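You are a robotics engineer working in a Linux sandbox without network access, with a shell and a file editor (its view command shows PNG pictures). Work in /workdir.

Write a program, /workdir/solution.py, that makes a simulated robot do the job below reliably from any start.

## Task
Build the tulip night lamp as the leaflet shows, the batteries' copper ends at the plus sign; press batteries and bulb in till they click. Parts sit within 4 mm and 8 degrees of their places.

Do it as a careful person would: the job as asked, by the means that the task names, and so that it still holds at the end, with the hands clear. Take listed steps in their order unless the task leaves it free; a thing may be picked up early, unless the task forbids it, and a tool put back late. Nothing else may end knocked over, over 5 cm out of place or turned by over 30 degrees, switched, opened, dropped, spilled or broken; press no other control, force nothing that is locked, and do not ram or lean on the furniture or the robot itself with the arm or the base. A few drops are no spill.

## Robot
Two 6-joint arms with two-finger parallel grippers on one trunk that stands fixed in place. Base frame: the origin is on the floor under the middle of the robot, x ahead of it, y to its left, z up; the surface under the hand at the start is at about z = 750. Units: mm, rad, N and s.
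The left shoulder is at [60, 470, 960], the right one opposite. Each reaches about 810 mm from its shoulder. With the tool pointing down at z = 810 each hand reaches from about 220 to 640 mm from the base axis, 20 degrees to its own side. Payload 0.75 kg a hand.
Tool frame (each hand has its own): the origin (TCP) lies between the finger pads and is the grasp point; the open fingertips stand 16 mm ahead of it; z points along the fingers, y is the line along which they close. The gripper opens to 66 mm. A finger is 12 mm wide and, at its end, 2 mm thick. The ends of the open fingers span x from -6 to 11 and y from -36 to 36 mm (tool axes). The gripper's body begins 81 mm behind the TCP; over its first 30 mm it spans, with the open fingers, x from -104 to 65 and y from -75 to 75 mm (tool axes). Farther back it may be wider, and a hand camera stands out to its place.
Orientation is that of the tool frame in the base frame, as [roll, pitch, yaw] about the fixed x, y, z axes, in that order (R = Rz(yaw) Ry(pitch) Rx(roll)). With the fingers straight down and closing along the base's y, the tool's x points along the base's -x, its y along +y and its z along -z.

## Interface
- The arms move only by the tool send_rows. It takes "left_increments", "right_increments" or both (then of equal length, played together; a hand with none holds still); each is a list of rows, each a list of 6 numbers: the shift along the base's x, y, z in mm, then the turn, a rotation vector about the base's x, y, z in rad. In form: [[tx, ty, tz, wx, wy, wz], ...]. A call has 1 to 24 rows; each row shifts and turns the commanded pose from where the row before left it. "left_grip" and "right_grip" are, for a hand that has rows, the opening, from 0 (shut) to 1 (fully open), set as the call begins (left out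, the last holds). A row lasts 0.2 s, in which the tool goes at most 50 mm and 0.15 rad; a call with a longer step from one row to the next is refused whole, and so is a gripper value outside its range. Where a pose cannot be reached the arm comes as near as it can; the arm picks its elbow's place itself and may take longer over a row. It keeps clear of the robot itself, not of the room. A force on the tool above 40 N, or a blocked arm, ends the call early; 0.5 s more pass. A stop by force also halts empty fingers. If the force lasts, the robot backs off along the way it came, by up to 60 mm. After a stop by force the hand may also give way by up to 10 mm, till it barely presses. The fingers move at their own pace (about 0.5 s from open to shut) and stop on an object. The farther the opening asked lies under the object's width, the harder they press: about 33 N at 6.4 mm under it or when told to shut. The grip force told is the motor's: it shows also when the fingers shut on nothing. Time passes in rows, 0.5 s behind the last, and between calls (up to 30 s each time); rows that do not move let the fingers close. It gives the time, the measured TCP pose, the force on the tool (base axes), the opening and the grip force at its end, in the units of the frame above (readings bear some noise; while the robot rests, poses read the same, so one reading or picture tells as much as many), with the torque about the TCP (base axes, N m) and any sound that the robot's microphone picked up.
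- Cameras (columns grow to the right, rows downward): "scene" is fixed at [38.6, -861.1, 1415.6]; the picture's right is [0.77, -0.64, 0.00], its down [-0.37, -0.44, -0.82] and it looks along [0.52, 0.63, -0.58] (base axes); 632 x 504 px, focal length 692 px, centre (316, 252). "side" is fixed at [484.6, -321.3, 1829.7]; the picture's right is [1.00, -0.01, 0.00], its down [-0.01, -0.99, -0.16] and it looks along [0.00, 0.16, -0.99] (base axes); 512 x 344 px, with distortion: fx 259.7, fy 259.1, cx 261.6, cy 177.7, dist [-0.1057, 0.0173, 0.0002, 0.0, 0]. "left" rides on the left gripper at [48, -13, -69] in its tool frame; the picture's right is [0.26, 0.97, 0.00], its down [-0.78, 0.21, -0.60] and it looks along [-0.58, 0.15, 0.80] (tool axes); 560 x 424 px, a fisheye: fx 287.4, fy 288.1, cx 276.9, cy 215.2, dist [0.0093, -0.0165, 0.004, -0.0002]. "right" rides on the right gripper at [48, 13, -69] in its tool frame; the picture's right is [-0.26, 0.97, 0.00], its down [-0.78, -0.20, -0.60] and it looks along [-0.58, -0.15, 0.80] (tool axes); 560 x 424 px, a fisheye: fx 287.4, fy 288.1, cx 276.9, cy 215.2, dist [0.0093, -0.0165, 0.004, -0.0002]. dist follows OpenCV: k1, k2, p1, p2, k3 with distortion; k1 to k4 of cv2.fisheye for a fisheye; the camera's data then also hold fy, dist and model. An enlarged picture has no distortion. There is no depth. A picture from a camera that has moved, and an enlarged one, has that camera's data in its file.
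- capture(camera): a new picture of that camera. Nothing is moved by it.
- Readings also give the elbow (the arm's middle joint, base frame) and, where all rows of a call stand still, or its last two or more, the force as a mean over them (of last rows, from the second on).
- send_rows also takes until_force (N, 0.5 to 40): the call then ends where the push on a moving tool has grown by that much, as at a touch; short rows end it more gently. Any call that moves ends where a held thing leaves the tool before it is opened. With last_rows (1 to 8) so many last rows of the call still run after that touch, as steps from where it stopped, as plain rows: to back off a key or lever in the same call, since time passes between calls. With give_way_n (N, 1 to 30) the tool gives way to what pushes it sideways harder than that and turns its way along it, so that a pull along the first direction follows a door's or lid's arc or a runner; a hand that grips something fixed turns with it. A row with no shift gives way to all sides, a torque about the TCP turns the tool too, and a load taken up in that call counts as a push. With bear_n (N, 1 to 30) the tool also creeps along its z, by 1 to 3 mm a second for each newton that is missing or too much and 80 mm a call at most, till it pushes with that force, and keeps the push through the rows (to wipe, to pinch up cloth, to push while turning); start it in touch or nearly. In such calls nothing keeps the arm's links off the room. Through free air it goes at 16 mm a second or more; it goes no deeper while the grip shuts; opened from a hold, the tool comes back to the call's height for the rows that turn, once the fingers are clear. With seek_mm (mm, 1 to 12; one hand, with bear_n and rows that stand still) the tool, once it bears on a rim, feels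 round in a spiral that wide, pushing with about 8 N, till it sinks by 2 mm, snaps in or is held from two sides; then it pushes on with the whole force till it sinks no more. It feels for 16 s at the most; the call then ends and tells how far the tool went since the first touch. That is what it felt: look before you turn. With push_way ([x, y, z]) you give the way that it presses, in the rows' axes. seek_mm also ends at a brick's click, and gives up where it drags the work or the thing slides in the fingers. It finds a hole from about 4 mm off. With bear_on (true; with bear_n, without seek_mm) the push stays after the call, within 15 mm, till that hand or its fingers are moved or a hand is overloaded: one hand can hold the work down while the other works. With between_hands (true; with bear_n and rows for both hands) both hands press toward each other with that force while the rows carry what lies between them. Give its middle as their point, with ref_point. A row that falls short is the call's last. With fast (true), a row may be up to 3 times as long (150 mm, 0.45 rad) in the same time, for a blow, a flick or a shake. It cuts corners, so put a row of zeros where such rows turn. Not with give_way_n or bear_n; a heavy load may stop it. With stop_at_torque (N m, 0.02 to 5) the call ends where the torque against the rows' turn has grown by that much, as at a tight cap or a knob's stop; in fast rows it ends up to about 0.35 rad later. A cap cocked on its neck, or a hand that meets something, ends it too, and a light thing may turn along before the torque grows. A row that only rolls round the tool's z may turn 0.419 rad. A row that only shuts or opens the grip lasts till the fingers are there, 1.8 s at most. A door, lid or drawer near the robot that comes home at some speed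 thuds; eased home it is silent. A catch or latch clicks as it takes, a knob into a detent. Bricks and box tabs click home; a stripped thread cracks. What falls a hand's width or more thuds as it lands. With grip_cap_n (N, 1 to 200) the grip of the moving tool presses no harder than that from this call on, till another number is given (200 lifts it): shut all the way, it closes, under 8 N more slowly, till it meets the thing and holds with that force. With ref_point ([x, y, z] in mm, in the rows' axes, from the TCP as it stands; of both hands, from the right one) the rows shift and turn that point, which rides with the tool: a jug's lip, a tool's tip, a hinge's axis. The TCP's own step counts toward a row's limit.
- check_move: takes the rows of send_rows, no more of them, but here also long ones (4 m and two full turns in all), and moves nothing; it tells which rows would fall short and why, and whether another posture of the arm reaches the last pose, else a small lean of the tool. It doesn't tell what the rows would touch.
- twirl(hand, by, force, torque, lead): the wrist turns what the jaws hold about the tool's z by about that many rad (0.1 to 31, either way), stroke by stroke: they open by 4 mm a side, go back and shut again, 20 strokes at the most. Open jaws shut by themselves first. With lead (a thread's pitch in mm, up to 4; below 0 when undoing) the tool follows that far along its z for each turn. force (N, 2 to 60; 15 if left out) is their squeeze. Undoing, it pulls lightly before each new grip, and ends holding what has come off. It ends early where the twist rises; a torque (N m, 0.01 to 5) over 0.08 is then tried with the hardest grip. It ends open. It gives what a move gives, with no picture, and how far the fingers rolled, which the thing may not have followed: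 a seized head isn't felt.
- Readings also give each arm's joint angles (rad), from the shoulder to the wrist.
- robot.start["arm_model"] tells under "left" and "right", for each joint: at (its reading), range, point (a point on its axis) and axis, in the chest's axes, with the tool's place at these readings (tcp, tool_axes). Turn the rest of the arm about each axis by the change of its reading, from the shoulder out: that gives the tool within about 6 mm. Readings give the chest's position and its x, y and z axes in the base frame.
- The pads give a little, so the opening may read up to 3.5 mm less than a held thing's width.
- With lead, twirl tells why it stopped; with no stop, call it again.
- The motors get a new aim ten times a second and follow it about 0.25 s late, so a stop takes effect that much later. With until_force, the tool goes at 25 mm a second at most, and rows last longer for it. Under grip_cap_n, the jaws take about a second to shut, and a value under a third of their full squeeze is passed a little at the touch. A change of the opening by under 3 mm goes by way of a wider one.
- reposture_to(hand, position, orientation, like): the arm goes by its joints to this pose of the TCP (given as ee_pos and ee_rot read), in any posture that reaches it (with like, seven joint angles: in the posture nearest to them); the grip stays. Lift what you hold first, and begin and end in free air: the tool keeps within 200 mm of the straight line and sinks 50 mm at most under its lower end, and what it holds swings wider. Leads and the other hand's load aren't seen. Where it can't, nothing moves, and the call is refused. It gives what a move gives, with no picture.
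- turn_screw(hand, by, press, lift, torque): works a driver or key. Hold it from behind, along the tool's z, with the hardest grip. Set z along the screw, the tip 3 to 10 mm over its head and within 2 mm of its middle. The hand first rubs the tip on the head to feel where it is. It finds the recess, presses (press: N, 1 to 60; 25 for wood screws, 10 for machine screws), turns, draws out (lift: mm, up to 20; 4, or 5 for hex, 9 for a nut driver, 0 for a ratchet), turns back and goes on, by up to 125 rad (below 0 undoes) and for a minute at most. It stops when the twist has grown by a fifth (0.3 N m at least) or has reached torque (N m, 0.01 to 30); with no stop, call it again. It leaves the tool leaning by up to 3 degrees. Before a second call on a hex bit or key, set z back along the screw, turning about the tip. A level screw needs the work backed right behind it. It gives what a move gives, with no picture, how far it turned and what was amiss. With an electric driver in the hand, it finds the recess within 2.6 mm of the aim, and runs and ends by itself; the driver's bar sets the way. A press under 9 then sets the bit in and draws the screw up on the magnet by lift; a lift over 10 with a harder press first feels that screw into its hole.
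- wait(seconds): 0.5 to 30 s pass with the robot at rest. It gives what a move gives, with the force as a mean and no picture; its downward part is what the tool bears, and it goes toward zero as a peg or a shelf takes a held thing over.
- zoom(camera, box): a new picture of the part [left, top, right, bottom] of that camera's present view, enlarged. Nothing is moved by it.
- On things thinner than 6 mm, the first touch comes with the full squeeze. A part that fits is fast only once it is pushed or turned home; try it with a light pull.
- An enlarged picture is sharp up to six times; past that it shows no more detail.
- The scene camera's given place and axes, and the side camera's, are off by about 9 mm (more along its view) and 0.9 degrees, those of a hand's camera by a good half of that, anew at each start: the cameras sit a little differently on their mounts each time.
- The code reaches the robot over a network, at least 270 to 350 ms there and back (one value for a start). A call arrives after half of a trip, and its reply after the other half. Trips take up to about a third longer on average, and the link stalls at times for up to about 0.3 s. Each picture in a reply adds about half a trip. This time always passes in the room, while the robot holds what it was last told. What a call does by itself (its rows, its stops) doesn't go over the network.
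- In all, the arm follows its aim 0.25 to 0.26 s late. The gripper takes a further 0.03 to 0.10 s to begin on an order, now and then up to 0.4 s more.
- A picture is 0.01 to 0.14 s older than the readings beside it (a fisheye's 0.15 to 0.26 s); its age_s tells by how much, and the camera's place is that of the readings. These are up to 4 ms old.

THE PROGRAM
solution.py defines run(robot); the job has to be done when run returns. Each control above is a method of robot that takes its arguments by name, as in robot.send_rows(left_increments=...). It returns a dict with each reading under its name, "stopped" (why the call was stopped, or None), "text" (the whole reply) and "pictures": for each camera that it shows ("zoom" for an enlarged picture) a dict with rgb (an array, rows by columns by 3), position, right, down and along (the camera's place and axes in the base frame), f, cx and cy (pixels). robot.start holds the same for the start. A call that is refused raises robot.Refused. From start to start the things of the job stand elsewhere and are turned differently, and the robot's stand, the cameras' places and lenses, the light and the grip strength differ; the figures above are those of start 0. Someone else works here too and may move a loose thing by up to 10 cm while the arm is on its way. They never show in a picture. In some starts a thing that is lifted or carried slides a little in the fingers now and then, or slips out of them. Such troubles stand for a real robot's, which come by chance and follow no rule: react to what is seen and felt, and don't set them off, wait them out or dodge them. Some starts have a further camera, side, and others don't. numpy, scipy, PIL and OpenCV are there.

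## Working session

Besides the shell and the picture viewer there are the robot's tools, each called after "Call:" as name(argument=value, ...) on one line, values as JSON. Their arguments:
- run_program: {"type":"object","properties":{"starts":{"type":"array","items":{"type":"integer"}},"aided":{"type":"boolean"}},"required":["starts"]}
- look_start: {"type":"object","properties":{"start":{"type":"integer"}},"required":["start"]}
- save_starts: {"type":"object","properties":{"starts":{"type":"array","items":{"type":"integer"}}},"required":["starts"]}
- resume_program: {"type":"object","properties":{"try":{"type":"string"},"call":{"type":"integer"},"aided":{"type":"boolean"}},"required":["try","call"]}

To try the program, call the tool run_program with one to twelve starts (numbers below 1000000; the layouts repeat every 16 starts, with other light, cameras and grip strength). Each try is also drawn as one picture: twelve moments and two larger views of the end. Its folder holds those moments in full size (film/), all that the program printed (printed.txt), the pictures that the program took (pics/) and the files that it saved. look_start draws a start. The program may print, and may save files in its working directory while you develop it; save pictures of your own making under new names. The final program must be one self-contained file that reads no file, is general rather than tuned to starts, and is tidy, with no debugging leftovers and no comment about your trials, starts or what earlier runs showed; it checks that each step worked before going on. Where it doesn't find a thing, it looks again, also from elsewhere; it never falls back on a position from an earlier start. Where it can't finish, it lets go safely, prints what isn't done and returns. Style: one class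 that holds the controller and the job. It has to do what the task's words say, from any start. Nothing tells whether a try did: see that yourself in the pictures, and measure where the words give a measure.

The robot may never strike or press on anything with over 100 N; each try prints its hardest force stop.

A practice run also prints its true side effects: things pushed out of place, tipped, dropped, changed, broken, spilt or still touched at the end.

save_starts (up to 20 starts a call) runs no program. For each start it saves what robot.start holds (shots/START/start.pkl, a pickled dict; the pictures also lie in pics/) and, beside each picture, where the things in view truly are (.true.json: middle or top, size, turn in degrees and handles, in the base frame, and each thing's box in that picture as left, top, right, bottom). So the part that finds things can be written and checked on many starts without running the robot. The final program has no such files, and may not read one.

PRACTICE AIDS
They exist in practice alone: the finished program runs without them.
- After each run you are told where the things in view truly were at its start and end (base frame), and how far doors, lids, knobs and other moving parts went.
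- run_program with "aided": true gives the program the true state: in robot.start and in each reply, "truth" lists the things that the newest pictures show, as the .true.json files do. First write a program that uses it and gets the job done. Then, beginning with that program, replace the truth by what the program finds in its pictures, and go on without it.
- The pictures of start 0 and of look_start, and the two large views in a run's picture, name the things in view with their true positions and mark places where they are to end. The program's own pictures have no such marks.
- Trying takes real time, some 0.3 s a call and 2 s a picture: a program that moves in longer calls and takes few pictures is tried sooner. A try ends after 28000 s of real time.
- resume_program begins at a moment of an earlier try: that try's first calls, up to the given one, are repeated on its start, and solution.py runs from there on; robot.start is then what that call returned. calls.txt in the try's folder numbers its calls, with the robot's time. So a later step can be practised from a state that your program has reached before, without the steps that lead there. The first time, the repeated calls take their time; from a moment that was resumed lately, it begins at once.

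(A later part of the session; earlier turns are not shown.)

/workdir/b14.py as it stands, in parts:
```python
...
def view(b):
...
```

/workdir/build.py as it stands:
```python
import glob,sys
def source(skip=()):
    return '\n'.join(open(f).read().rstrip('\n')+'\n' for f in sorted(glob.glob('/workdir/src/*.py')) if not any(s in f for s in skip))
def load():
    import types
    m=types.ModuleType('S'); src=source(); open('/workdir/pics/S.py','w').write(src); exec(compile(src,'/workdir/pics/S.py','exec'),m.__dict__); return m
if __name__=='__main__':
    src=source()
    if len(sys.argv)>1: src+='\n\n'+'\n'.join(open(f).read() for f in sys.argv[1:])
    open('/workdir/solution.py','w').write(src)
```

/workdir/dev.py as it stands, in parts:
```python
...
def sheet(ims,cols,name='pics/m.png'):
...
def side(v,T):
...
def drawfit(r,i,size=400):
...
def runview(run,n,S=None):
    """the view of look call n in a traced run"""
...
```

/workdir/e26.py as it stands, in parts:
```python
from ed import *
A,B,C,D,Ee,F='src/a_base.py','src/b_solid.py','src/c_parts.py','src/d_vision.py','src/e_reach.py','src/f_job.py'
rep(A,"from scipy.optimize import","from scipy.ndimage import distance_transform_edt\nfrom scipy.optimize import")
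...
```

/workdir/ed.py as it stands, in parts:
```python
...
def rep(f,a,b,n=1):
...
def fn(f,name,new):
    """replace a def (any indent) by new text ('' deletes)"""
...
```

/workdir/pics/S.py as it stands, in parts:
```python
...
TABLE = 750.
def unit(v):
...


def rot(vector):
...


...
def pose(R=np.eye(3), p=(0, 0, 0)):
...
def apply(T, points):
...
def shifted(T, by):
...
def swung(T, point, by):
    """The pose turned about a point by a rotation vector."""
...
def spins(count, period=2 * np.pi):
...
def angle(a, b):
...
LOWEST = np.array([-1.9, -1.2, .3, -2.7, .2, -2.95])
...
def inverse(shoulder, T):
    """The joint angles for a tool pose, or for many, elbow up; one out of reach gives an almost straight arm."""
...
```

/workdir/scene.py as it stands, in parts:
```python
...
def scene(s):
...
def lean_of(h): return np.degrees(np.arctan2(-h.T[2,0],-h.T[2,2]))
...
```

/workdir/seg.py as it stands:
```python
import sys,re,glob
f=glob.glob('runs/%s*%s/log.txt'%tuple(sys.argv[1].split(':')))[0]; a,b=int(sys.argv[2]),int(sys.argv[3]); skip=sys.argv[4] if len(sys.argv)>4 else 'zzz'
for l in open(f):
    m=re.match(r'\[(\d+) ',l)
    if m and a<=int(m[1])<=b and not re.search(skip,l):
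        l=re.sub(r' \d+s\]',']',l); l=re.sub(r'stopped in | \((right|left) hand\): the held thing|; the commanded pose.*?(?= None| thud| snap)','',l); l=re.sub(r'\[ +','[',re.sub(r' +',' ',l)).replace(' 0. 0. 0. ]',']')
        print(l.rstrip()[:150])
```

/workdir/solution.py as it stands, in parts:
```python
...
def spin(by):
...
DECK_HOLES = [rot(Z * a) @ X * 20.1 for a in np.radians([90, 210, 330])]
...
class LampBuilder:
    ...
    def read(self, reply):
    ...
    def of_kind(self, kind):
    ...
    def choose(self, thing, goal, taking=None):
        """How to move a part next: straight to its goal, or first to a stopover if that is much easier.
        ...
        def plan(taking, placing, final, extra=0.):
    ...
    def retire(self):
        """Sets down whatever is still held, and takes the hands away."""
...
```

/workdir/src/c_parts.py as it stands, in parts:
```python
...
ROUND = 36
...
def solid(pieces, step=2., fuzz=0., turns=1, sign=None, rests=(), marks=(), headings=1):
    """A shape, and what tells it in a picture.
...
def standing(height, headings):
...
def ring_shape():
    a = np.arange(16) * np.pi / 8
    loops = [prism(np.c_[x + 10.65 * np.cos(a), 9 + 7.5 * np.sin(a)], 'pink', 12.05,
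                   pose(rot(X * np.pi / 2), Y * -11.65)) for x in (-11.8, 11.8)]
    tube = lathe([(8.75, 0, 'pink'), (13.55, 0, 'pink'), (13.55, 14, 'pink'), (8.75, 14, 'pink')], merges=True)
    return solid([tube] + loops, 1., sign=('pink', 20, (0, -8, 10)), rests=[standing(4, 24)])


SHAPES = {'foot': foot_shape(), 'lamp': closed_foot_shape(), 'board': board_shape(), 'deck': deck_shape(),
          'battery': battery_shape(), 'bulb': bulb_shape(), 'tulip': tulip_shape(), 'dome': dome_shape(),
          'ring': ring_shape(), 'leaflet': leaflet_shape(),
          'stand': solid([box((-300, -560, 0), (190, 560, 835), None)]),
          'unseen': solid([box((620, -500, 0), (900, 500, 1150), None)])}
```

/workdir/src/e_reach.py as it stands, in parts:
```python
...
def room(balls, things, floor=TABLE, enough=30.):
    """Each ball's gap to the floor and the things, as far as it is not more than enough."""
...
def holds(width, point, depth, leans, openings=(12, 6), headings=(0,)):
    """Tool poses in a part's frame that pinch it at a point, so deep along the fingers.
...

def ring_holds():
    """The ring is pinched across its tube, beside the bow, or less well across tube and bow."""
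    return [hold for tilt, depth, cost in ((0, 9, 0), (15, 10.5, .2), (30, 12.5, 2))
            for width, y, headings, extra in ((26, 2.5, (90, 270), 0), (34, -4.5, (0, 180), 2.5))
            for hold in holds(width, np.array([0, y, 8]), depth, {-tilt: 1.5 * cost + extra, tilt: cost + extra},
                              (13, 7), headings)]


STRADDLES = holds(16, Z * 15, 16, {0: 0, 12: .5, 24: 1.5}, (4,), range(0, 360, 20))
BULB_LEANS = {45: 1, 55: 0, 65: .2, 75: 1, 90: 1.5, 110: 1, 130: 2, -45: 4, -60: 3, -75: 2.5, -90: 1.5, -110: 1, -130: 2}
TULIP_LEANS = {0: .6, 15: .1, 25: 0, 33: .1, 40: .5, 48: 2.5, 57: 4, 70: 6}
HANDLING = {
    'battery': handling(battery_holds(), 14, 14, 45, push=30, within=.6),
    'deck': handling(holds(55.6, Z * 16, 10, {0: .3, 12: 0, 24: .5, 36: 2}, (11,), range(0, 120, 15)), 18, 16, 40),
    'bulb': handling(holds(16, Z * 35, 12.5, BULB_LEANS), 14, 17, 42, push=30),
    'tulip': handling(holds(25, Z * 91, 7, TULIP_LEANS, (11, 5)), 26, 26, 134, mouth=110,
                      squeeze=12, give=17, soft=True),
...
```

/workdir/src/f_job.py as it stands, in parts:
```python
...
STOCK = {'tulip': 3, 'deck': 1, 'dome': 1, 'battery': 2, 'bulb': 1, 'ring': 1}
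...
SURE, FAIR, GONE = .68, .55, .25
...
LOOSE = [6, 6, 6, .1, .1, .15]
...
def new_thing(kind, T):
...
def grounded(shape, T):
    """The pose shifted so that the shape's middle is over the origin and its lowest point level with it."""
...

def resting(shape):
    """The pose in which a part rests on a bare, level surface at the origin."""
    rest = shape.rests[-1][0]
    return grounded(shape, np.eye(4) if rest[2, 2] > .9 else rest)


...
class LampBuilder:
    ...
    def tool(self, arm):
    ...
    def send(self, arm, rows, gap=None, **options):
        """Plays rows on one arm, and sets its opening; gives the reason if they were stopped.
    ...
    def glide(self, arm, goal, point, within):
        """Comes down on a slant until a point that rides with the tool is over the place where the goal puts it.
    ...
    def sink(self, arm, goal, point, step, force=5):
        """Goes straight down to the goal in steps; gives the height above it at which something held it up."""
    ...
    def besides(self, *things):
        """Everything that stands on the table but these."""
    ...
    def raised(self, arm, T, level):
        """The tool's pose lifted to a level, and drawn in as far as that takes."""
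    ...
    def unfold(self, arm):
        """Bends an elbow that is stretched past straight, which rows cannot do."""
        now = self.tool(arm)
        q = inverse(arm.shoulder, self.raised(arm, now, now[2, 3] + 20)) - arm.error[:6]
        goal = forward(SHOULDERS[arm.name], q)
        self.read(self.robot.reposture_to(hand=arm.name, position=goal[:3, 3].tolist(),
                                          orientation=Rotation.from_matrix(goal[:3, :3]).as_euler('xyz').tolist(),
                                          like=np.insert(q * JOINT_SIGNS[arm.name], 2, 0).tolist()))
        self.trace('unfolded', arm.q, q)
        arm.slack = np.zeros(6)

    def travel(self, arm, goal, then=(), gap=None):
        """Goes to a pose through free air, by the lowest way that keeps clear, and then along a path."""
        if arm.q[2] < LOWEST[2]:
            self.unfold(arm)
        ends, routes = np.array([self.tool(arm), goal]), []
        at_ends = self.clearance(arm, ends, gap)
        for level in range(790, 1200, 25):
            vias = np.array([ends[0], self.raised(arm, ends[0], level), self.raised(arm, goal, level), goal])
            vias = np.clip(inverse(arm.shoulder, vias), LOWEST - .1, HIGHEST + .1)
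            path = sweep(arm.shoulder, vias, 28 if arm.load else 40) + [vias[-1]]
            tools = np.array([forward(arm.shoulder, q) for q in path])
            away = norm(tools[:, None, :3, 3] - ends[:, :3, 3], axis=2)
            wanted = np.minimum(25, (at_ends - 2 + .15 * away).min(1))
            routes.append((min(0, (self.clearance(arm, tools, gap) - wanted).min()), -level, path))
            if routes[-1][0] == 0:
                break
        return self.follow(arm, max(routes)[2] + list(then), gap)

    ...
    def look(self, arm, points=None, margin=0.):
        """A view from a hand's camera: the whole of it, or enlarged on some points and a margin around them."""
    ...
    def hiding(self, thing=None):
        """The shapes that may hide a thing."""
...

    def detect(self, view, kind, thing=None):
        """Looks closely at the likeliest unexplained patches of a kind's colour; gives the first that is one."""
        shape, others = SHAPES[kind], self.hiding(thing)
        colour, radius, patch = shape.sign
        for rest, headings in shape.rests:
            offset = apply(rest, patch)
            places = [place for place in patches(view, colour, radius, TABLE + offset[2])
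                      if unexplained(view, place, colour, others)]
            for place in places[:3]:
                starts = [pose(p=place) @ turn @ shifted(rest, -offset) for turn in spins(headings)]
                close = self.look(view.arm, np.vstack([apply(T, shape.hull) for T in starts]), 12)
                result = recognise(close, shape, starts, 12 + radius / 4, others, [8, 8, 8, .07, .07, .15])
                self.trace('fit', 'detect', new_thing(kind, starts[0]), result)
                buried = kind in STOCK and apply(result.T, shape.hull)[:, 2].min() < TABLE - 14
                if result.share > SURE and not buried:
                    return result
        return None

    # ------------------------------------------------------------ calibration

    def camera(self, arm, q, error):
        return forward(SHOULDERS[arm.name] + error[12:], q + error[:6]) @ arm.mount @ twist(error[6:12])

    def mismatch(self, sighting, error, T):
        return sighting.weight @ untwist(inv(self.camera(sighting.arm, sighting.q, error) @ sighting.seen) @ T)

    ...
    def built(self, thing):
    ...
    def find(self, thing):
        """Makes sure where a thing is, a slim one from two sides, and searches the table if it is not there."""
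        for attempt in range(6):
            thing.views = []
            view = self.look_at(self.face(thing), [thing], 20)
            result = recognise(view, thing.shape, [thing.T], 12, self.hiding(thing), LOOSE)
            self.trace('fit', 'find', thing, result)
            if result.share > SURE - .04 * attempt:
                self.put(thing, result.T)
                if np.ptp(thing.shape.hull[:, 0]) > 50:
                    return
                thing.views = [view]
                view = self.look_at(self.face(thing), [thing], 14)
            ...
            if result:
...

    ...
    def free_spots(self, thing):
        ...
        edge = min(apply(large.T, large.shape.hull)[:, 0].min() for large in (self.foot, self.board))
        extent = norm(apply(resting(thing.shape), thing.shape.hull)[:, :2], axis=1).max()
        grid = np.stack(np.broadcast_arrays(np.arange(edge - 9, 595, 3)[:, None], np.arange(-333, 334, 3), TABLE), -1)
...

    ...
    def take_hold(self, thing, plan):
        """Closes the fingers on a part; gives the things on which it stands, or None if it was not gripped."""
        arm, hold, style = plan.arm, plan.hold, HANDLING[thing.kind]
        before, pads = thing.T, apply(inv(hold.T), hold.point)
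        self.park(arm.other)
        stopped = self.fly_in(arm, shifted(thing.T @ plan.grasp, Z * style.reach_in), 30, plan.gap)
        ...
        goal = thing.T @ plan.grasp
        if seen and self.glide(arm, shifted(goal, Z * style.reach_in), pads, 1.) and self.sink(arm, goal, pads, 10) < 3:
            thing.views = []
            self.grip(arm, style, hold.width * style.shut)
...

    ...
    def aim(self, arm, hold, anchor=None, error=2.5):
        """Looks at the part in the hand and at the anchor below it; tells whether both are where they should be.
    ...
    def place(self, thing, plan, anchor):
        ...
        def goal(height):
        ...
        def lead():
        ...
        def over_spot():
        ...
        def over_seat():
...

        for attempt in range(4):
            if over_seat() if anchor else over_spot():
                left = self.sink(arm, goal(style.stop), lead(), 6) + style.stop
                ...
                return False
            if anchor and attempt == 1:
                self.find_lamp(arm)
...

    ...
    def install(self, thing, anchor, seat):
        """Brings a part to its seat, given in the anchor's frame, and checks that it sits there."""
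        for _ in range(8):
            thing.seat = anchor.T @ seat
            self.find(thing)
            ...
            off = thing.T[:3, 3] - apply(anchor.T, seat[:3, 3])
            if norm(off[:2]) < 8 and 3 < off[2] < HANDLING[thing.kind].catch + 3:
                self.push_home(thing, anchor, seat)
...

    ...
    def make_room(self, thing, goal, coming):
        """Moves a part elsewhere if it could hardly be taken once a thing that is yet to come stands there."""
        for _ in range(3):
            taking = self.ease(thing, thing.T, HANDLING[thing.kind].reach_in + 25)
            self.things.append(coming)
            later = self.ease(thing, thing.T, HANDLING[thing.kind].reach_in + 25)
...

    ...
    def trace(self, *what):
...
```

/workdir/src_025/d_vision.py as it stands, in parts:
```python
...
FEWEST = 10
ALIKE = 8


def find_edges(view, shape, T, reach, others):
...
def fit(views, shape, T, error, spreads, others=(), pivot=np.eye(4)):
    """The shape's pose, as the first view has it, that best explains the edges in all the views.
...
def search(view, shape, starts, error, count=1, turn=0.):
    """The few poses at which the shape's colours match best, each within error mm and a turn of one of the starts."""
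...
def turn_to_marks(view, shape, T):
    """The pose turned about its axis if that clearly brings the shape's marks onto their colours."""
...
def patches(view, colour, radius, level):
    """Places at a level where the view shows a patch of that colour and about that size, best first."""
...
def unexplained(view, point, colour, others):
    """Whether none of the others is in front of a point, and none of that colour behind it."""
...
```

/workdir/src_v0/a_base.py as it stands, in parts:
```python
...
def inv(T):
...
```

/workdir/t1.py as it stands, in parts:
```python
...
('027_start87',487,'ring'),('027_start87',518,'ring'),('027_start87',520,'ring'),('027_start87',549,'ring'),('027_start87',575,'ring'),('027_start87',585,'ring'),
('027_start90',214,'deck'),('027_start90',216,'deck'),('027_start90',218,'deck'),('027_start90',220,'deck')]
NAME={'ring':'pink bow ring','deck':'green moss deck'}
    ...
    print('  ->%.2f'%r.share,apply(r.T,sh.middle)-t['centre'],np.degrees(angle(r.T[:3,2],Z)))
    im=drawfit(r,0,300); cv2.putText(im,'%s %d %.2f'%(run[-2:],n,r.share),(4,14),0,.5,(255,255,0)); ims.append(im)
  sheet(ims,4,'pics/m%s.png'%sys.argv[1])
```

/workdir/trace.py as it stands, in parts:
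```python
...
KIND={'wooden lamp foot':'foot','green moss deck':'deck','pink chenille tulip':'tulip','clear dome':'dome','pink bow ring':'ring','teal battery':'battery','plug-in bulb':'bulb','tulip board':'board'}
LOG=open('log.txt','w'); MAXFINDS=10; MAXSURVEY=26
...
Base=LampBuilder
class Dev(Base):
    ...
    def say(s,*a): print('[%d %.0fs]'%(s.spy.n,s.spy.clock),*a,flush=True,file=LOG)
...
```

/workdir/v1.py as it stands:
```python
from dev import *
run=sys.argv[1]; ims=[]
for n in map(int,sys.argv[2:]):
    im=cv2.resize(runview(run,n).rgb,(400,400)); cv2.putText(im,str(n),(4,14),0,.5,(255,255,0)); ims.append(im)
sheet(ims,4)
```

```bash
cd /workdir && python3 seg.py 027:88 83 175 | cut -c1-125 | head -90; ls runs/027_start88/f0[89]* runs/027_start88/f1[0-7]* | sed 's/.*\///' | tr '\n' ' '
```

```text
[83] fit find foot 0.96 moved [-0.8 -0.1 -0.2 -0.1 -0.1 -0.1] vs [-1.3 1.6 0.3]
[83] right [-0.1 0.1 -0.3 1.6 0.2 -1.7 -2. 0.3 10.9 -0.5 0.2 0.1 0.6 -2.4 -0.2]
[83] left [-0.1 0.4 -0.8 1.1 1.9 -0.8 -0.9 -4.9 7.2 0.8 0.4 0.3 -0.6 2.4 2.6]
[83] things stand[0. 0. 0.] foot[511. -202. 750.] board[436. 40. 750.] leaflet[630. -100. 750.] tulip[476. 115. 758.] tulip[4
[83] cpu 111.063270019
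[83] === install battery
[86] fit find battery 0.90 moved [3.4 -0.6 3.2 -0. 0.4 -0.4] vs [-0.7 3.6 -0.4]
[89] fit track battery 0.88 moved [-0.9 -0.4 -0.9 3.5 -1.1 0.6] vs [-1.6 3.2 -1.2]
[89] plan battery [452.7 176.2 755.8] left cost 14.6 via [424.3 3. 765. ] lean -75 gap 20
[90] mv l [-36.9 -27.9 -64.4 22.5 -31. 172.5] -> [467.9 183.7 815.4] F [6.7 -4.2 -2.9] gap 20.0 g0.0
[91] mv l [-36.9 -27.9 -64.4 22.5 -31. 172.5] -> [453.6 172.8 799.9] F [2. -1.5 2.1] gap 20.0 g0.0
[92] fit track battery 0.86 moved [0.2 -0.1 0.1 0.4 0.6 -0.2] vs [-1.3 3.1 -1.1]
[93] mv l [-2.1 0.5 -8.2 -4.8 -3.1 -0. ] -> [451.5 173.6 790.6] F [1.7 -0.7 2.5] gap 20.0 g0.1
[94] mv l [0.6 1.6 -5.7] -> [452.2 175.5 784.7] F [1.5 -1. 2.3] gap 20.0 g0.1
[95] mv l [0.1 0.5 -8.3] -> [452.7 175.8 776.7] F [0.7 -1.1 2.3] gap 20.0 g0.1
[96] mv l [-0.4 0.2 -8.6] -> [454.7 176.8 772.4] F [-1.2 1.4 8.4] gap 19.5 g0.0
[97] mv l [5.8 -5.8 57.7 -1.4 -1.3 0.1] -> [452.5 177.8 802.9] F [0.6 -0.2 -3.8] gap 20.0 g0.1
[97] picked False
[99] fit find battery 0.85 moved [1.5 -1.5 1.7 -0. 0.4 0. ] vs [0.2 1.6 0.6]
[101] fit track battery 0.82 moved [-1. 0.5 -0.3 0.1 -0.4 0.1] vs [-0.7 2.1 0.2]
[101] plan battery [453.6 175.1 757.2] left cost 14.9 via [424.3 3. 765. ] lean 75 gap 20
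[102] mv l [-20. -23.9 -35.6 4. -61.8 -280.6] -> [463. 191. 813.9] F [7.5 -4.2 -2.2] gap 20.3 g0.1
[103] mv l [-20. -23.9 -35.6 4. -61.8 -280.6] -> [458.4 180.9 809.2] F [6.2 -4.7 -2.1] gap 20.3 g0.1
[104] mv l [-20. -23.9 -35.6 4. -61.8 -280.6] -> [448.9 173.3 798. ] F [0.9 -2.1 2. ] gap 20.3 g0.1
[105] fit track battery 0.91 moved [1.3 -0. -1.1 0. -0.2 0.1] vs [0.5 2.1 -0.9]
[106] mv l [-0.5 0.4 -7.6 -4.4 1.3 -0.1] -> [448. 173. 790.2] F [0.3 -1.1 2.2] gap 20.3 g0.0
[107] mv l [1.2 3. -6.] -> [449. 176.4 784.8] F [0.3 -0.9 1.8] gap 20.3 g0.0
[108] mv l [0.3 0.7 -8.9] -> [448.7 176.6 774.9] F [0.5 -1. 3.8] gap 20.3 g0.1
[109] mv l [0.7 0.4 -8.1] -> [450.4 175.6 774.5] F [-7.2 4.5 13.6] gap 19.8 g0.0
[110] mv l [6.7 -4.9 57.5 -1.1 -1.6 -0.1] -> [450.7 177.9 802. ] F [0. 0.2 -4. ] gap 19.9 g0.0
[110] picked False
[112] fit find battery 0.94 moved [-1.6 0.7 -0.4 0.2 1.5 -0.7] vs [-2.1 3.8 -1.3]
[115] fit track battery 0.88 moved [1.1 -1. 0.8 -0. -1.1 0.6] vs [-1. 2.8 -0.5]
[115] plan battery [454.3 174.8 756.5] left cost 18.7 via [424.3 3. 765. ] lean -75 gap 20
[116] mv l [18.8 -12.6 -36.9 -3.4 4.9 -48.8] -> [449.4 172.5 794.3] F [1. -1.3 3.2] gap 20.4 g0.0
[117] fit track battery 0.81 moved [-0.8 0. -0.3 0. -0. -0. ] vs [-1.8 2.8 -0.8]
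[118] mv l [3.1 1.7 -2.5 0.3 -3.4 0.1] -> [453.2 174.6 791.6] F [0.1 0.1 1.9] gap 20.4 g0.1
[119] mv l [-0.3 1.7 -6.9] -> [453.3 175.9 784.3] F [0.9 -1. 2.7] gap 20.4 g0.1
[120] mv l [-0.4 1. -8.] -> [452.4 176.7 776.9] F [0.8 -1.6 3.6] gap 20.4 g0.1
[121] mv l [0.6 0.2 -8.6] -> [452.1 177. 772.5] F [-7.6 4.9 14.5] gap 20.5 g0.5
[122] mv l [6.7 -5. 57.5 -1.2 -1.6 0. ] -> [453.5 179. 802.5] F [-0.2 0.8 -3.9] gap 20.4 g0.0
[122] picked False
[124] fit find battery 0.87 moved [-0.2 0.9 0.6 -0. 0.6 -0. ] vs [-2. 3.7 -0.2]
[127] fit track battery 0.89 moved [-0.8 -1.7 -0.5 0. -0.2 0. ] vs [-2.8 2. -0.7]
[127] plan battery [452.5 174. 756.3] left cost 20.8 via [376.7 -122.4 757. ] lean -60 gap 20
[128] mv l [-25.1 -42.9 -24.9 27.5 -58.1 -83.5] -> [443.9 175.4 809.7] F [0.3 -0.2 2.1] gap 19.8 g0.1
[129] mv l [-25.1 -42.9 -24.9 27.5 -58.1 -83.5] -> [449.2 176.9 795.1] F [-3.9 3.5 1.9] gap 19.8 g0.1
[130] fit track battery 0.82 moved [1.2 0.7 0.9 -0. -0.5 -0. ] vs [-1.6 2.7 0.2]
[131] mv l [-3.3 -0.7 -4.6 -1.1 -3.1 1.5] -> [447.8 174.9 791.8] F [-2.3 2.9 2.7] gap 19.8 g0.1
[132] mv l [1.1 2.1 -7.9] -> [450.1 176.3 785.5] F [-2.2 0.8 1.9] gap 19.8 g0.0
[133] mv l [-3.7 -0. 5.2 0.5 1.1 -0.1] -> [444.4 178.1 788.1] F [-2.8 1.9 3.3] gap 19.8 g0.1
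[134] mv l [3.8 -1.4 -1.8] -> [448.1 176.2 786.2] F [-4.2 2.5 2.2] gap 19.8 g0.1
[135] mv l [1.1 0.7 -8.1] -> [449.2 176.8 778.6] F [-3.7 1.6 3.2] gap 19.8 g0.0
[136] mv l [-0. 0.1 -8.6] -> [451. 176.5 773.7] F [-9.6 5.3 12.7] gap 19.8 g0.9
[137] mv l [3.1 -1.6 53.7 -0.8 -1. 0.3] -> [448. 178.4 804.1] F [-0.3 0.7 -4.3] gap 19.8 g0.0
[137] picked False
[139] fit find battery 0.87 moved [1.1 -0.9 0.4 -0. 0.4 0.2] vs [-0.5 1.7 0.6]
[141] fit track battery 0.80 moved [-0.9 1.2 -0.2 0.1 -0.6 -0.2] vs [-1.5 3. 0.4]
[141] plan battery [453.8 175. 757.4] left cost 16.5 via [424.3 3. 765. ] lean 75 gap 20
[142] mv l [-18.6 -5.3 -36.8 -11. -34.4 -280.4] -> [469.1 171.3 878.8] F [9.3 -6.5 0.2] gap 20.5 g0.0
[143] mv l [-18.6 -5.3 -36.8 -11. -34.4 -280.4] -> [464.2 166.4 879.8] F [8.8 -5.6 -1.4] gap 20.5 g0.1
[144] mv l [-18.6 -5.3 -36.8 -11. -34.4 -280.4] -> [450.1 166.5 853.5] F [0.5 -1.5 2.2] gap 20.5 g0.0
[145] mv l [-18.6 -5.3 -36.8 -11. -34.4 -280.4] -> [449.1 172.2 797.4] F [1.8 -1.7 2.6] gap 20.5 g0.1
[146] fit track battery 0.90 moved [1.7 0.2 -1.2 -0. -0.1 -0. ] vs [0.2 3.2 -0.8]
[147] mv l [-0.1 1.6 -6.9 -4.1 1.5 0.1] -> [449.1 173.3 790.5] F [0.9 -1.3 2.6] gap 20.5 g0.1
[148] mv l [0.8 2.7 -5.7] -> [449.7 176.7 784.7] F [1.2 -0.6 2.7] gap 20.5 g0.1
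[149] mv l [0.2 0.4 -8.9] -> [449.1 177. 774.3] F [0.1 0. 1.6] gap 20.5 g0.0
[150] mv l [0.9 0.1 -7.3] -> [449.2 176.9 771.1] F [-5.7 2.7 11.5] gap 20.6 g1.0
[151] mv l [0.9 0.2 -4.1] -> [449.3 176.7 771. ] F [-10.4 6.1 18.1] gap 21.0 g1.6
[152] mv l [6.7 -5.1 57.4 -1.2 -1.5 -0. ] -> [451. 178.1 800.5] F [-1.1 -0.5 -4.3] gap 20.5 g0.0
[152] picked False
[154] fit find battery 0.91 moved [-0.4 -0.4 0.1 0.2 0.5 0.1] vs [-0.2 2.8 -0.7]
[156] fit track battery 0.85 moved [-1.1 2. 0.1 0.1 0.2 -0.1] vs [-1.4 4.8 -0.6]
[156] plan battery [453.9 176.8 756.4] left cost 13.2 via [424.3 3. 765. ] lean 60 gap 20
[157] mv l [13.1 21. -62. 34.9 7.3 -110.3] -> [438.6 173. 860.3] F [4.8 -4.9 -2.5] gap 19.8 g0.0
[158] mv l [13.1 21. -62. 34.9 7.3 -110.3] -> [441.7 176.8 791. ] F [-3.9 3.2 2.6] gap 19.8 g0.1
[159] fit track battery 0.94 moved [1.5 -1.1 -0. 0. 0.1 -0. ] vs [0.1 3.7 -0.6]
[160] mv l [1.9 -1.6 -3.6 -3.3 -3. -1.7] -> [444.4 175.4 787.6] F [-4. 3.6 2.7] gap 19.8 g0.2
[161] mv l [1.4 0.2 -5.] -> [445.5 176.3 783.7] F [-3.4 2.7 1.4] gap 19.8 g0.1
[162] mv l [1.1 -0.5 -8.4] -> [446.6 175.7 774.9] F [-3.4 2. 2.9] gap 19.8 g0.0
[163] mv l [-0. 0.1 -8.] -> [448. 175.1 769.7] F [-5.1 3.5 6.7] gap 19.2 g0.2
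[164] mv l [-0.7 0.7 -2.9] -> [449. 174. 769.3] F [-5.6 4.1 9.6] gap 19.3 g0.1
[165] mv l [0. 0. 0. 0. 0. 0.] -> [449. 174.3 768.1] F [-4.3 4.5 9. ] gap 12.7 g27.2
[166] mv l [2.6 -1.9 58.8 -0.8 -0.9 0.3] -> [444.7 177.6 803.6] F [-0.4 0.2 -4.2] gap 12.7 g27.2
[167] fit held battery 0.89 moved [0.2 0.1 0.2 -0. 0.2 0. ] vs [0.9 2.7 -0.1]
[167] picked True
[168] mv l [-33.6 -172.2 -19.3 0.2 -1.3 -0.7] -> [410.2 1. 808.9] F [0.2 -0.3 1.6] gap 12.7 g26.8
[169] mv l [-33.6 -172.2 -19.3 0.2 -1.3 -0.7] -> [414.4 2.3 800.8] F [-3.2 6.8 0.6] gap 12.7 g27.0
[170] fit held battery 0.88 moved [-0. 0.1 -0.1 0. 0.2 -0.3] vs [1.1 3.3 -0.6]
[171] mv l [2.3 0.6 -9.] -> [416.6 2.8 791.2] F [-2.3 5.4 2.4] gap 12.7 g26.9
f081_041_detect_dome.jpg f083_042_find_foot.jpg f086_043_find_battery.jpg f089_044_track_battery.jpg f092_045_track_battery.jpg f099_046_find_battery.jpg f101_047_track_battery.jpg f105_048_track_battery.jpg f112_049_find_battery.jpg f115_050_track_battery.jpg f117_051_track_battery.jpg f124_052_find_battery.jpg f127_053_track_battery.jpg f130_054_track_battery.jpg f139_055_find_battery.jpg f141_056_track_battery.jpg f146_057_track_battery.jpg f154_058_find_battery.jpg f156_059_track_battery.jpg f159_060_track_battery.jpg f167_061_held_battery.jpg f170_062_held_battery.jpg f179_063_held_battery.jpg 
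```

```bash
cd /workdir && python3 v1.py 027_start88 86 92 105 159; cat scene.py | head -40; ls shots/8/pics
```

```text
from dev import *
KIND={'wooden lamp foot':'foot','green moss deck':'deck','pink chenille tulip':'tulip','clear dome':'dome','pink bow ring':'ring','teal battery':'battery','plug-in bulb':'bulb','tulip board':'board'}
def truths(s):
    T={}
    for f in glob.glob(f'shots/{s}/pics/*.true.json'):
        for t in json.load(open(f))['things']: T[t['name'],tuple(t['centre'])]=t
    return list(T.values())
def scene(s):
    b=builder(s); b.things=b.things[:1]; b.floor=762
    for t in truths(s):
        k=KIND.get(t['name'],'leaflet' if 'leaflet' in t['name'] else None); c=np.array(t['centre']); R=rot(Z*np.radians(t['yaw']))
        if k is None: continue
        if k=='leaflet': T=pose(rot(Z*np.radians(t['yaw']+90)),(*c[:2],750))@pose(p=X*-121.5)
        elif k=='battery': T=pose(frame(R@X,Z),c)
        elif k=='bulb': R=frame(R@[0,-1,.09],Z); T=pose(R,c-R@Z*23)
        elif k=='ring': T=pose(R,np.r_[(c+R@Y*5)[:2],t['foot_top_z'][0]+1])
        else: T=pose(R,np.r_[c[:2],t['foot_top_z'][0]])
        b.things.append(new_thing(k,T))
    b.foot=b.of_kind('foot')[0]; b.lamp=[b.foot]; b.board=b.of_kind('board')[0]
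    if not b.of_kind('leaflet'): b.things.append(new_thing('leaflet',pose(p=(max(600,b.foot.T[0,3]+65),-80,750))))
    return b
def lean_of(h): return np.degrees(np.arctan2(-h.T[2,0],-h.T[2,2]))
if __name__=='__main__':
  for s in map(int,sys.argv[1:]):
    b=scene(s); o=f'{s}:'; t0=time.time()
    def go(k,anchor,seat):
        global o
        if not [t for t in b.of_kind(k) if all(t is not p for p in b.lamp)]: o+=' (no %s)'%k; return new_thing(k,anchor.T@seat)
        t=b.loose(k); g=anchor.T@seat; p=b.choose(t,g)
        o+=f' {k[:3]} '+('%s%.1f/%.0f'%(p.arm.name[0],p.cost,lean_of(p.hold)) if p.cost<np.inf else 'inf')+('' if p.final else '*')
        if p.cost>9 and p.cost<np.inf:
            tool=(t.T@p.grasp)[None]; bl=arm_balls(p.arm.shoulder,tool,gripper(p.arm.name,round(p.gap)))[0]
            o+='(g%.0f s%.1f'%(p.gap,strain(p.arm.shoulder,tool)[0])+''.join(' %s %.1f r%.0f'%(x.kind,(r:=room(bl,[x],0)-.2*bl[:,3]).min(),bl[r.argmin(),3]) for x in b.besides(t) if (room(bl,[x],0)-.2*bl[:,3]).min()<1)+')'
        t.T=g; b.lamp.append(t); return t
    for y in (-21,21): go('battery',b.foot,pose(frame(X,Z),(0,y,19.2)))
    d=go('deck',b.foot,pose(p=Z*30)); go('bulb',d,pose(p=Z*10))
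    for h in sorted(DECK_HOLES, key=lambda hole: -np.linalg.norm(apply(d.T, hole) - SHOULDERS['right'])): go('tulip',d,pose(p=h+Z*4))
    d=go('dome',b.foot,pose(p=Z*34)); go('ring',d,pose(p=Z*143)); print(o,'%.0fs'%(time.time()-t0),flush=True)
000_left.json
000_left.png
000_left.true.json
000_right.json
000_right.png
000_right.true.json
000_scene.json
000_scene.png
000_scene.true.json
000_side.json
000_side.png
000_side.true.json
```

View /workdir/pics/m.png

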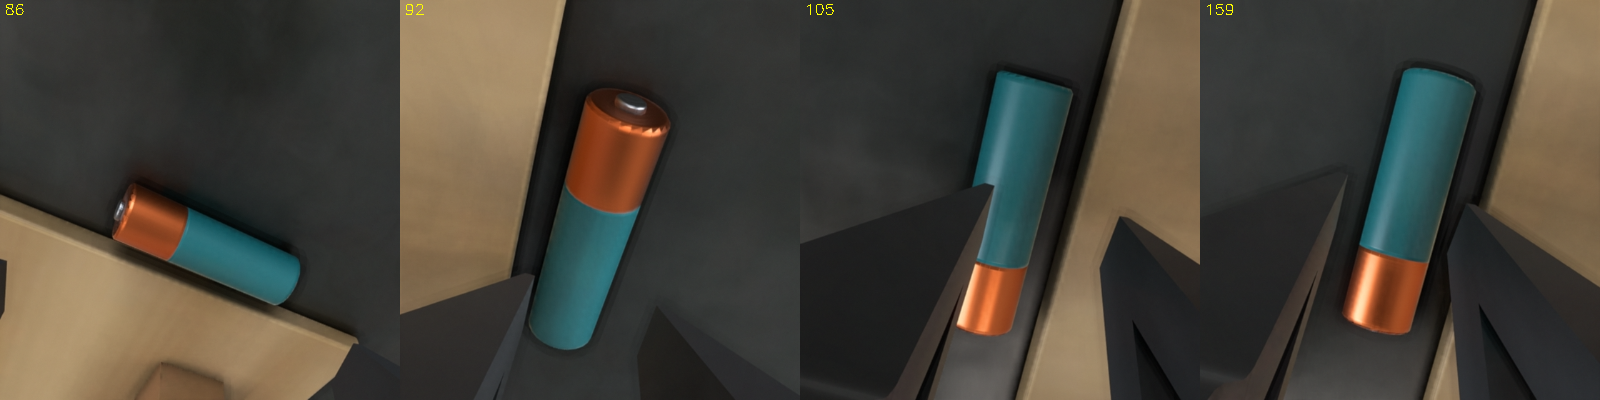

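```bash
cd /workdir && cp -r src src_027 && cat > e28.py <<'E'
from ed import *
C,D,E_,F='src/c_parts.py','src/d_vision.py','src/e_reach.py','src/f_job.py'
rep(C,"""    return solid([tube] + loops, 1., sign=('pink', 20, (0, -8, 10)), rests=[standing(4, 24)])""",
"""    flipped, on_bow = pose(rot(X * np.pi), Z * 16), pose(rot(X * np.pi / 2), Z * 24)
    return solid([tube] + loops, 1., sign=('pink', 20, (0, -8, 10)),
                 rests=[standing(4, 24), (flipped, 24), (on_bow, 24)])""")
fn(D,'recognise','''def tipped(shape, T):
    """The pose tipped about the shape's telling patch, in the ways in which it may lean on something."""
    if shape.turns == ROUND and abs(T[2, 2]) < .7:
        turns = [np.cross(T[:3, 2], Z) * by for by in (-.75, -.38, .38, .75)]
    else:
        turns = [turn[:3, 0] * by for by, count in ((.33, 6), (.66, 10)) for turn in spins(count)]
    return [swung(T, apply(T, shape.sign[2]), by) for by in turns]


def recognise(view, shape, starts, error, others, spreads, may_lean=False):
    """The best fit of a shape from any of the starts, which differ in heading; its marks then set the heading.

    A loose part that fits badly is also tried as if it leant on something.
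    """
    turn, reach = np.pi / len(starts) * (len(starts) > 1), 3 + shape.radius / 20
    found = search(view, shape, starts, error, 3, turn)
    results = [fit([view], shape, T, reach, spreads, others) for T in found]
    if may_lean and max(result.share for result in results) < .78:
        leaning = [P for T in (starts if shape.turns == ROUND else found) for P in tipped(shape, T)]
        results += [fit([view], shape, T, 1.3 * reach, LEANING, others)
                    for T in search(view, shape, leaning, error, 4, turn)]
    best = max(results, key=lambda result: result.share + .04 * any(result is r for r in results[:len(found)]))
    return fit([view], shape, turn_to_marks(view, shape, best.T), 2, spreads, others) if shape.marks else best
''')
rep(D,"ALIKE = 8\n","ALIKE = 8\nLEANING = [8, 8, 8, .2, .2, .2]\n")
fn(F,'detect','''    def detect(self, view, kind, thing=None):
        """Looks closely at the likeliest unexplained patches of a kind's colour; gives the best that is one.

        A part that has gone astray may rest in any way, and on top of something.
        """
        shape, others, results = SHAPES[kind], self.hiding(thing), []
        (colour, radius, patch), astray = shape.sign, thing is not None and kind in STOCK and not self.built(thing)
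        for level, (rest, headings) in product((0, 26, 52), shape.rests) if astray else [(0, shape.rests[0])]:
            offset = apply(rest, patch)
            places = [place for place in patches(view, colour, radius, TABLE + level + offset[2])
                      if unexplained(view, place, colour, others)
                      and (not level or room(np.r_[place, shape.radius], self.besides(thing), 0, 1) < 0)]
            for place in places[:3]:
                starts = [pose(p=place) @ turn @ shifted(rest, -offset) for turn in spins(headings)]
                close = self.look(view.arm, np.vstack([apply(T, shape.hull) for T in starts]), 12 + 12 * astray)
                result = recognise(close, shape, starts, 12 + radius / 4, others, [8, 8, 8, .07, .07, .15],
                                   astray or abs(rest[2, 2]) < .7)
                self.trace('fit', 'detect', new_thing(kind, starts[0]), result)
                buried = kind in STOCK and apply(result.T, shape.hull)[:, 2].min() < TABLE - 14
                if result.share > SURE and not buried:
                    results.append(result)
                    if result.share > .8 or not astray:
                        return result
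        return max(results, key=lambda result: result.share, default=None)
''')
rep(F,"result = recognise(view, thing.shape, [thing.T], 12, self.hiding(thing), LOOSE)","result = recognise(view, thing.shape, [thing.T], 12, self.hiding(thing), LOOSE, not self.built(thing))")
rep(F,'''def resting(shape):
    """The pose in which a part rests on a bare, level surface at the origin."""
    rest = shape.rests[-1][0]
    return grounded(shape, np.eye(4) if rest[2, 2] > .9 else rest)''','''def resting(thing):
    """How a part is next to rest on a bare, level surface at the origin; an overturned ring goes by its side."""
    rest = thing.shape.rests[0 if thing.kind == 'ring' and thing.T[2, 2] > -.4 else -1][0]
    return grounded(thing.shape, np.eye(4) if rest[2, 2] > .9 else rest)''')
rep(F,"resting(thing.shape)","resting(thing)",2)
fn(E_,'ring_holds','''def ring_holds():
    """The ring is pinched across its tube, beside the bow, or less well across tube and bow.

    The steep leans serve to turn it over by way of its side.
    """
    usual = [hold for tilt, depth, cost in ((0, 9, 0), (15, 10.5, .2), (30, 12.5, 2))
             for width, y, headings, extra in ((26, 2.5, (90, 270), 0), (34, -4.5, (0, 180), 2.5))
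             for hold in holds(width, np.array([0, y, 8]), depth, {-tilt: 1.5 * cost + extra, tilt: cost + extra},
                               (13, 7), headings)]
    return usual + [hold for side, heading in ((-1, 90), (1, 270))
                    for hold in holds(26, np.array([0, 0, 7]), 14, {45 * side: 9, 135 * side: 9}, (13,), (heading,))]
''')
rep(F,'''        now = self.tool(arm)
        q = inverse(arm.shoulder, self.raised(arm, now, now[2, 3] + 20)) - arm.error[:6]''','''        now = self.tool(arm)
        nearer = shifted(now, 50 * unit((arm.shoulder - now[:3, 3]) * (1, 1, 0)))
        q = inverse(arm.shoulder, self.raised(arm, nearer, now[2, 3] + 20)) - arm.error[:6]''')
rep(F,'''        if arm.q[2] < LOWEST[2]:
            self.unfold(arm)''','''        for _ in range(3):
            if arm.q[2] < LOWEST[2]:
                self.unfold(arm)''')
rep(F,'''        if seen and self.glide(arm, shifted(goal, Z * style.reach_in), pads, 1.) and self.sink(arm, goal, pads, 10) < 3:
            thing.views = []''','''        over = seen and self.glide(arm, shifted(goal, Z * style.reach_in), pads, 1.)
        left = self.sink(arm, goal, pads, 10) if over else np.inf
        if 3 < left < 8:
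            self.send(arm, np.zeros((3, 6)), hold.width + 1.5)
            left = self.sink(arm, goal, pads, 10)
            self.trace('narrowed', left)
        if left < 3:
            thing.views = []''')
rep(F,'''        """Closes the fingers on a part; gives the things on which it stands, or None if it was not gripped."""''','''        """Closes the fingers on a part; gives the things on which it stands, or None if it was not gripped.

        Fingers that are held up beside the part are narrowed and go on.
        """''')
rep(F,'''        for attempt in range(4):
            if over_seat() if anchor else over_spot():''','''        def threaded():
            """Eases a ring onto the knob; if its rim catches, the seat is shifted toward the side that rises."""
            if not (self.aim(arm, hold, anchor) and self.glide(arm, goal(style.entry), lead(), 1.3 * style.within)):
                return False
            for height in (style.catch + 2, style.catch - 2):
                self.sink(arm, goal(height), lead(), 4)
                if not self.aim(arm, hold, anchor):
                    return False
                off = inv(anchor.T @ seat) @ self.tool(arm) @ arm.held
                self.trace('stage', height, off[:3, 3], 57.3 * off[:2, 2])
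                if norm(off[:2, 2]) > .12:
                    seat[:3, 3] -= seat[:3, :2] @ unit(off[:2, 2])
                    return False
            return True

        for attempt in range(5):
            if over_seat() and (not style.catch or threaded()) if anchor else over_spot():''')
rep(F,"if anchor and attempt == 1:","if anchor and attempt == 2:")
rep(F,"        for _ in range(8):\n            thing.seat","        for _ in range(12):\n            thing.seat")
rep(F,"if norm(off[:2]) < 8 and 3 < off[2] < HANDLING[thing.kind].catch + 3:","if norm(off[:2]) < 8 and 3 < off[2] < HANDLING[thing.kind].catch + 3 and thing.T[2, 2] > .92:")
E
python3 e28.py && cat > t2.py <<'E'
from dev import *
from t1 import CASES,NAME
ims=[]
CASES=CASES+[('027_start90',n,'deck') for n in (225,231,237)]
for run,n,kind in CASES[int(sys.argv[1])::2]:
    try: v=runview(run,n)
    except IndexError: print('no',n); continue
    t=[t for t in v.rec['truth'] if t['name']==NAME[kind]][0]; sh=SHAPES[kind]; t0=time.process_time()
    others=[(SHAPES[k],T) for k,T in v.rec['things'] if k not in(kind,'stand','unseen')]
    if t['centre'][2]>900:
        T=[T for k,T in v.rec['things'] if k=='ring'][0]; rs=[recognise(v,sh,[T],12,others,LOOSE,True)]
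    else:
        rs=[]
        for rest,h in sh.rests:
            place=np.array(t['centre'])+(4,-5,6); off=apply(rest,sh.sign[2])
            rs.append(recognise(v,sh,[pose(p=place)@turn@shifted(rest,-off) for turn in spins(h)],12+sh.sign[1]/4,others,[8,8,8,.07,.07,.15],True))
    r=max(rs,key=lambda r:r.share)
    print(run,n,t['tilt'],[('%.2f'%r.share,int(np.degrees(angle(r.T[:3,2],Z)))) for r in rs],apply(r.T,sh.middle)-t['centre'],'%.0fs'%(time.process_time()-t0),flush=True)
    im=drawfit(r,0,300); cv2.putText(im,'%s %d %.2f'%(run[-2:],n,r.share),(4,14),0,.5,(255,255,0)); ims.append(im)
sheet(ims,5,'pics/m%s.png'%sys.argv[1])
E
grep "fit" runs/027_start90/log.txt | tail -22 | cut -c1-100; export OMP_NUM_THREADS=1; (timeout 500 python3 t2.py 0 > /tmp/a0 2>&1 &) ; timeout 500 python3 t2.py 1 > /tmp/a1 2>&1; sleep 20; cat /tmp/a0 /tmp/a1
```

```text
[185 502s] fit track foot 0.89 moved [ 0.3  0.  -0.2 -0.   0.   0. ] vs [-6.5 14.   0.7]
[185 502s] fit held battery 0.87 moved [-0.   0.  -0.  -0.6  0.1 -0.1] vs [-6.  14.4  1.3]
[198 522s] fit track foot 0.87 moved [-0.  -0.1 -0.1 -0.   0.  -0.1] vs [-6.6 12.9  0.6]
[198 522s] fit track battery 0.86 moved [ 0.2 -0.5 -1.  -0.6  0.1 -0. ] vs [-6.4 14.4 -0.5]
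[200 529s] fit find deck 0.85 moved [ 0.   0.2  0.3  0.1 -0.2  0. ] vs [-2.7 10.1  1.8]
[202 534s] fit track deck 0.85 moved [-0.  -0.4 -0.3  0.   0.2 -0.1] vs [-2.7  9.8  1.5]
[210 548s] fit held deck 0.78 moved [-0.5  0.   0.3  0.  -0.1 -0.5] vs [-3.4  9.6  1.4]
[214 562s] fit find deck 0.09 moved [-11.1 -10.1   4.5   5.5  -1.   85.3] vs [ 19.7  47.9 -17.9]
[216 562s] fit detect deck 0.16 moved [-9.1  0.5 12.3 -4.1 -0.3 -2.1] vs [11.6 44.3 -9.7]
[218 570s] fit find deck 0.08 moved [ -6.8 -11.5   1.2  -0.6  -0.3   0.2] vs [ 23.3  46.3 -21.1]
[220 570s] fit detect deck 0.14 moved [-13.6  -4.3  19.7  -2.8   0.6  -0.6] vs [ 7.3 32.2 -2.3]
[223 577s] fit detect deck 0.22 moved [ 7.8 14.2 -5.2  0.  -1.6  1.6] vs [ 22.   -6.2 -27.2]
[226 582s] fit detect deck 0.29 moved [-3.6 -0.1  7.6  6.5 -6.1 -1.8] vs [  3.4  13.6 -14.6]
[229 586s] fit detect deck 0.37 moved [26.6  5.1 -5.5  4.1 -5.3 52.4] vs [  9.2   4.2 -27.6]
[232 591s] fit detect deck 0.11 moved [14.4 -4.7  5.6  2.8 -0.8 39. ] vs [ 22.7   1.8 -16.4]
[235 598s] fit detect deck 0.20 moved [11.1  7.6 10.9  2.9 -0.3 11.9] vs [ 19.3  31.8 -11.1]
[238 602s] fit detect deck 0.16 moved [ 1.7  3.1 18.6  1.8 -0.7 15.1] vs [ 9.8 24.8 -3.4]
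[248 618s] fit detect deck 0.03 moved [  7.7   1.  -21.1  -0.1  -0.4  -2.4] vs [103.3 574.2 -43.1]
[252 627s] fit detect deck 0.01 moved [-12.5  34.5 -13.4  -0.2  -0.2  -0.6] vs [-41.8  64.9 -35.4]
[255 631s] fit detect deck 0.44 moved [-10.9  -7.3  18.9   8.2  -1.7  -2.9] vs [-3.1 13.3 -3.2]
[260 639s] fit detect deck 0.31 moved [-4.9 -3.5  9.8  8.1 -7.3 -1.9] vs [  1.9  12.8 -12.4]
[265 646s] fit detect deck 0.19 moved [-1.4  1.1 -2.1  4.6 -3.1  4.6] vs [  6.2   8.3 -24.1]
027_start94 505 27 [('0.93', 28)] [-5.28 -0.37  0.66] 3s
027_start84 537 37 [('0.83', 35)] [10.01  4.07  1.43] 3s
027_start81 583 39 [('0.81', 37)] [-0.41 -4.79  1.78] 3s
027_start87 487 180 [('0.62', 1), ('0.71', 177), ('0.56', 107)] [ 2.41 -7.53  1.57] 23s
027_start87 520 180 [('0.68', 1), ('0.74', 177), ('0.60', 90)] [ 2.54 -7.71 -0.18] 20s
027_start87 575 180 [('0.70', 4), ('0.79', 174), ('0.48', 68)] [  4.23   4.75 -16.19] 19s
027_start90 214 19 [('0.22', 1)] [ 6.4  26.98 -1.12] 3s
027_start90 218 19 [('0.21', 4)] [ 4.22 21.61  1.  ] 3s
027_start90 225 19 [('0.74', 18)] [-5.09 11.13  0.02] 3s
027_start90 237 19 [('0.78', 18)] [-5.73 11.45  2.43] 3s
027_start94 511 27 [('0.88', 31)] [-5.   -0.04  0.52] 3s
027_start84 540 37 [('0.60', 37)] [11.22  7.42 -5.56] 3s
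027_start88 563 143 [('0.23', 35), ('0.24', 144), ('0.21', 91)] [ 5.88  9.78 -9.66] 23s
027_start87 518 180 [('0.73', 0), ('0.83', 178), ('0.56', 90)] [ 2.23 -7.68  0.9 ] 16s
027_start87 549 180 [('0.70', 32), ('0.72', 177), ('0.71', 102)] [ 2.55 -4.01 -0.8 ] 20s
027_start87 585 180 [('0.60', 34), ('0.68', 178), ('0.59', 80)] [ 2.94 -2.97  0.13] 21s
027_start90 216 19 [('0.22', 1)] [ 6.86 26.98 -1.16] 2s
027_start90 220 19 [('0.19', 3)] [ 4.09 21.99  1.08] 2s
027_start90 231 19 [('0.81', 19)] [-7.45 12.02  2.87] 3s
```

```bash
cd /workdir && cat > x_drop.py <<'E'
MAXFINDS=9; MAXSURVEY=14
def init_drops(s):
    rng=np.random.default_rng(int(s.spy.start['left_ee_pos'][2]*10)+int(s.spy.start['right_ee_pos'][0]*1000)); s.rng=rng
    table={'battery':[.7,.85,.93,1],'deck':[.72,.8,.88,1],'bulb':[.1,.8,.9,1,'entry'],'tulip':[0,0,'entry','entry',.3],'dome':[0,'entry'],'ring':[1,'entry',.8]}
    kinds=rng.choice(list(table),3,replace=False,p=np.array([2,2,2.5,3,.7,3])/13.2)
    s.drops={str(k):table[k][rng.integers(len(table[k]))] for k in kinds}; s.say('drops',s.drops)
    a=rng.uniform(0,6.28); s.off=np.array([np.cos(a),np.sin(a),0])*2.4; s.now=None
def drop(s,arm):
    s.say('#### DROP',arm.load.kind,s.now,(s.tool(arm)@arm.held)[:3,3]); s.now=None; del s.drops[arm.load.kind]
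    st=HANDLING[arm.load.kind]
    for g in (arm.gap+12,26*st.shut if arm.gap<30 else 34*st.shut):
        s.read(s.robot.send_rows(**{arm.name+'_increments':np.zeros((2,6)).tolist(),arm.name+'_grip':min(1,g/66)}))
def follow(s,arm,path,gap=None):
    if arm.load and getattr(s,'now',None) not in (None,'entry') and len(path)>3:
        k=int(round(s.now*len(path))); Base.follow(s,arm,path[:k],gap)
        if arm.load: drop(s,arm)
        return Base.follow(s,arm,path[k:k+2],gap) or ('left the tool' if arm.load is None else Base.follow(s,arm,path[k+2:],gap))
    return Base.follow(s,arm,path,gap)
def glide(s,arm,goal,point,within):
    r=Base.glide(s,arm,goal,point,within)
    if r and arm.load and getattr(s,'now',None)=='entry' and within<3: drop(s,arm)
    return r
def place(s,t,plan,anchor):
    if anchor: s.now=s.drops.get(t.kind)
    if t.kind=='ring' and anchor and s.off is not None and s.now is None:
        s.say('#### offset',s.off); plan.goal=plan.goal@pose(p=s.off); s.off=None
    s.loud=1; r=Base.place(s,t,plan,anchor); s.loud=0; s.now=None; s.say('placed',r); return r
def push_home(s,*a):
    s.loud=1; s.say('push home'); Base.push_home(s,*a); s.loud=0
inst=Dev.install
def install(s,t,*a):
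    s.surveys=0
    try: inst(s,t,*a)
    except Exception:
        traceback.print_exc(file=LOG); s.retire()
        s.say('truth',[(x['name'][:9],x['centre'],x['yaw'],x['tilt']) for x in s.spy.truth if KIND.get(x['name'])==t.kind])
        if t.kind in('deck','dome'): raise
        s.lamp.append(t)
def build(s):
    init_drops(s); Base.build(s)
Dev.build=build; Dev.place=place; Dev.push_home=push_home; Dev.follow=follow; Dev.glide=glide; Dev.install=install
E
python3 build.py trace.py x_drop.py && python3 -c "
import ast;ast.parse(open('solution.py').read())" && cat > t3.py <<'E'
from scene import *
for s in (0,3,7,12):
    b=scene(s); d=b.of_kind('dome')[0]; d.T=b.foot.T@pose(p=Z*34.7); r=b.of_kind('ring')[0]; o=str(s); t0=time.time()
    for name,rest in (('flip',r.shape.rests[1][0]),):
        r.T=shifted(grounded(r.shape,spin(s)@rest),np.r_[r.T[:2,3],750])
        for k in range(4):
            p=b.choose(r,d.T@pose(p=Z*143)); o+=' | %s %.1f lean %.0f z%.1f %s'%(p.arm.name[0],p.cost,lean_of(p.hold),p.goal[2,2],p.final)
            if p.final or p.cost==np.inf: break
            r.T=p.goal
    b=scene(s); dk=b.of_kind('deck')[0]; spot=dk.T[:3,3].copy(); dk.T=b.foot.T@pose(p=Z*30); t=b.of_kind('tulip')[0]
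    t.T=shifted(grounded(t.shape,spin(s*2)@t.shape.rests[1][0]),np.r_[spot[:2],750]); o+='  TULIP'
    for k in range(3):
        p=b.choose(t,dk.T@pose(p=DECK_HOLES[0]+Z*6)); o+=' | %s %.1f lean %.0f z%.1f %s'%(p.arm.name[0],p.cost,lean_of(p.hold),p.goal[2,2],p.final)
        if p.final or p.cost==np.inf: break
        t.T=p.goal
    print(o,'%.0fs'%(time.time()-t0),flush=True)
E
OMP_NUM_THREADS=1 timeout 500 python3 t3.py
```

```text
0 | r 317.2 lean -135 z0.0 False | l 14.1 lean -30 z1.0 False | r 4.4 lean 30 z1.0 True  TULIP | r 3.4 lean 48 z1.0 True 2s
3 | r inf lean -0 z1.0 True  TULIP | r 1.1 lean 40 z1.0 True 1s
7 | r 166.7 lean -135 z0.0 False | r 53.2 lean -45 z1.0 True  TULIP | r 3.0 lean 48 z1.0 True 2s
12 | r inf lean -0 z1.0 True  TULIP | r 1.0 lean 40 z1.0 True 1s
```

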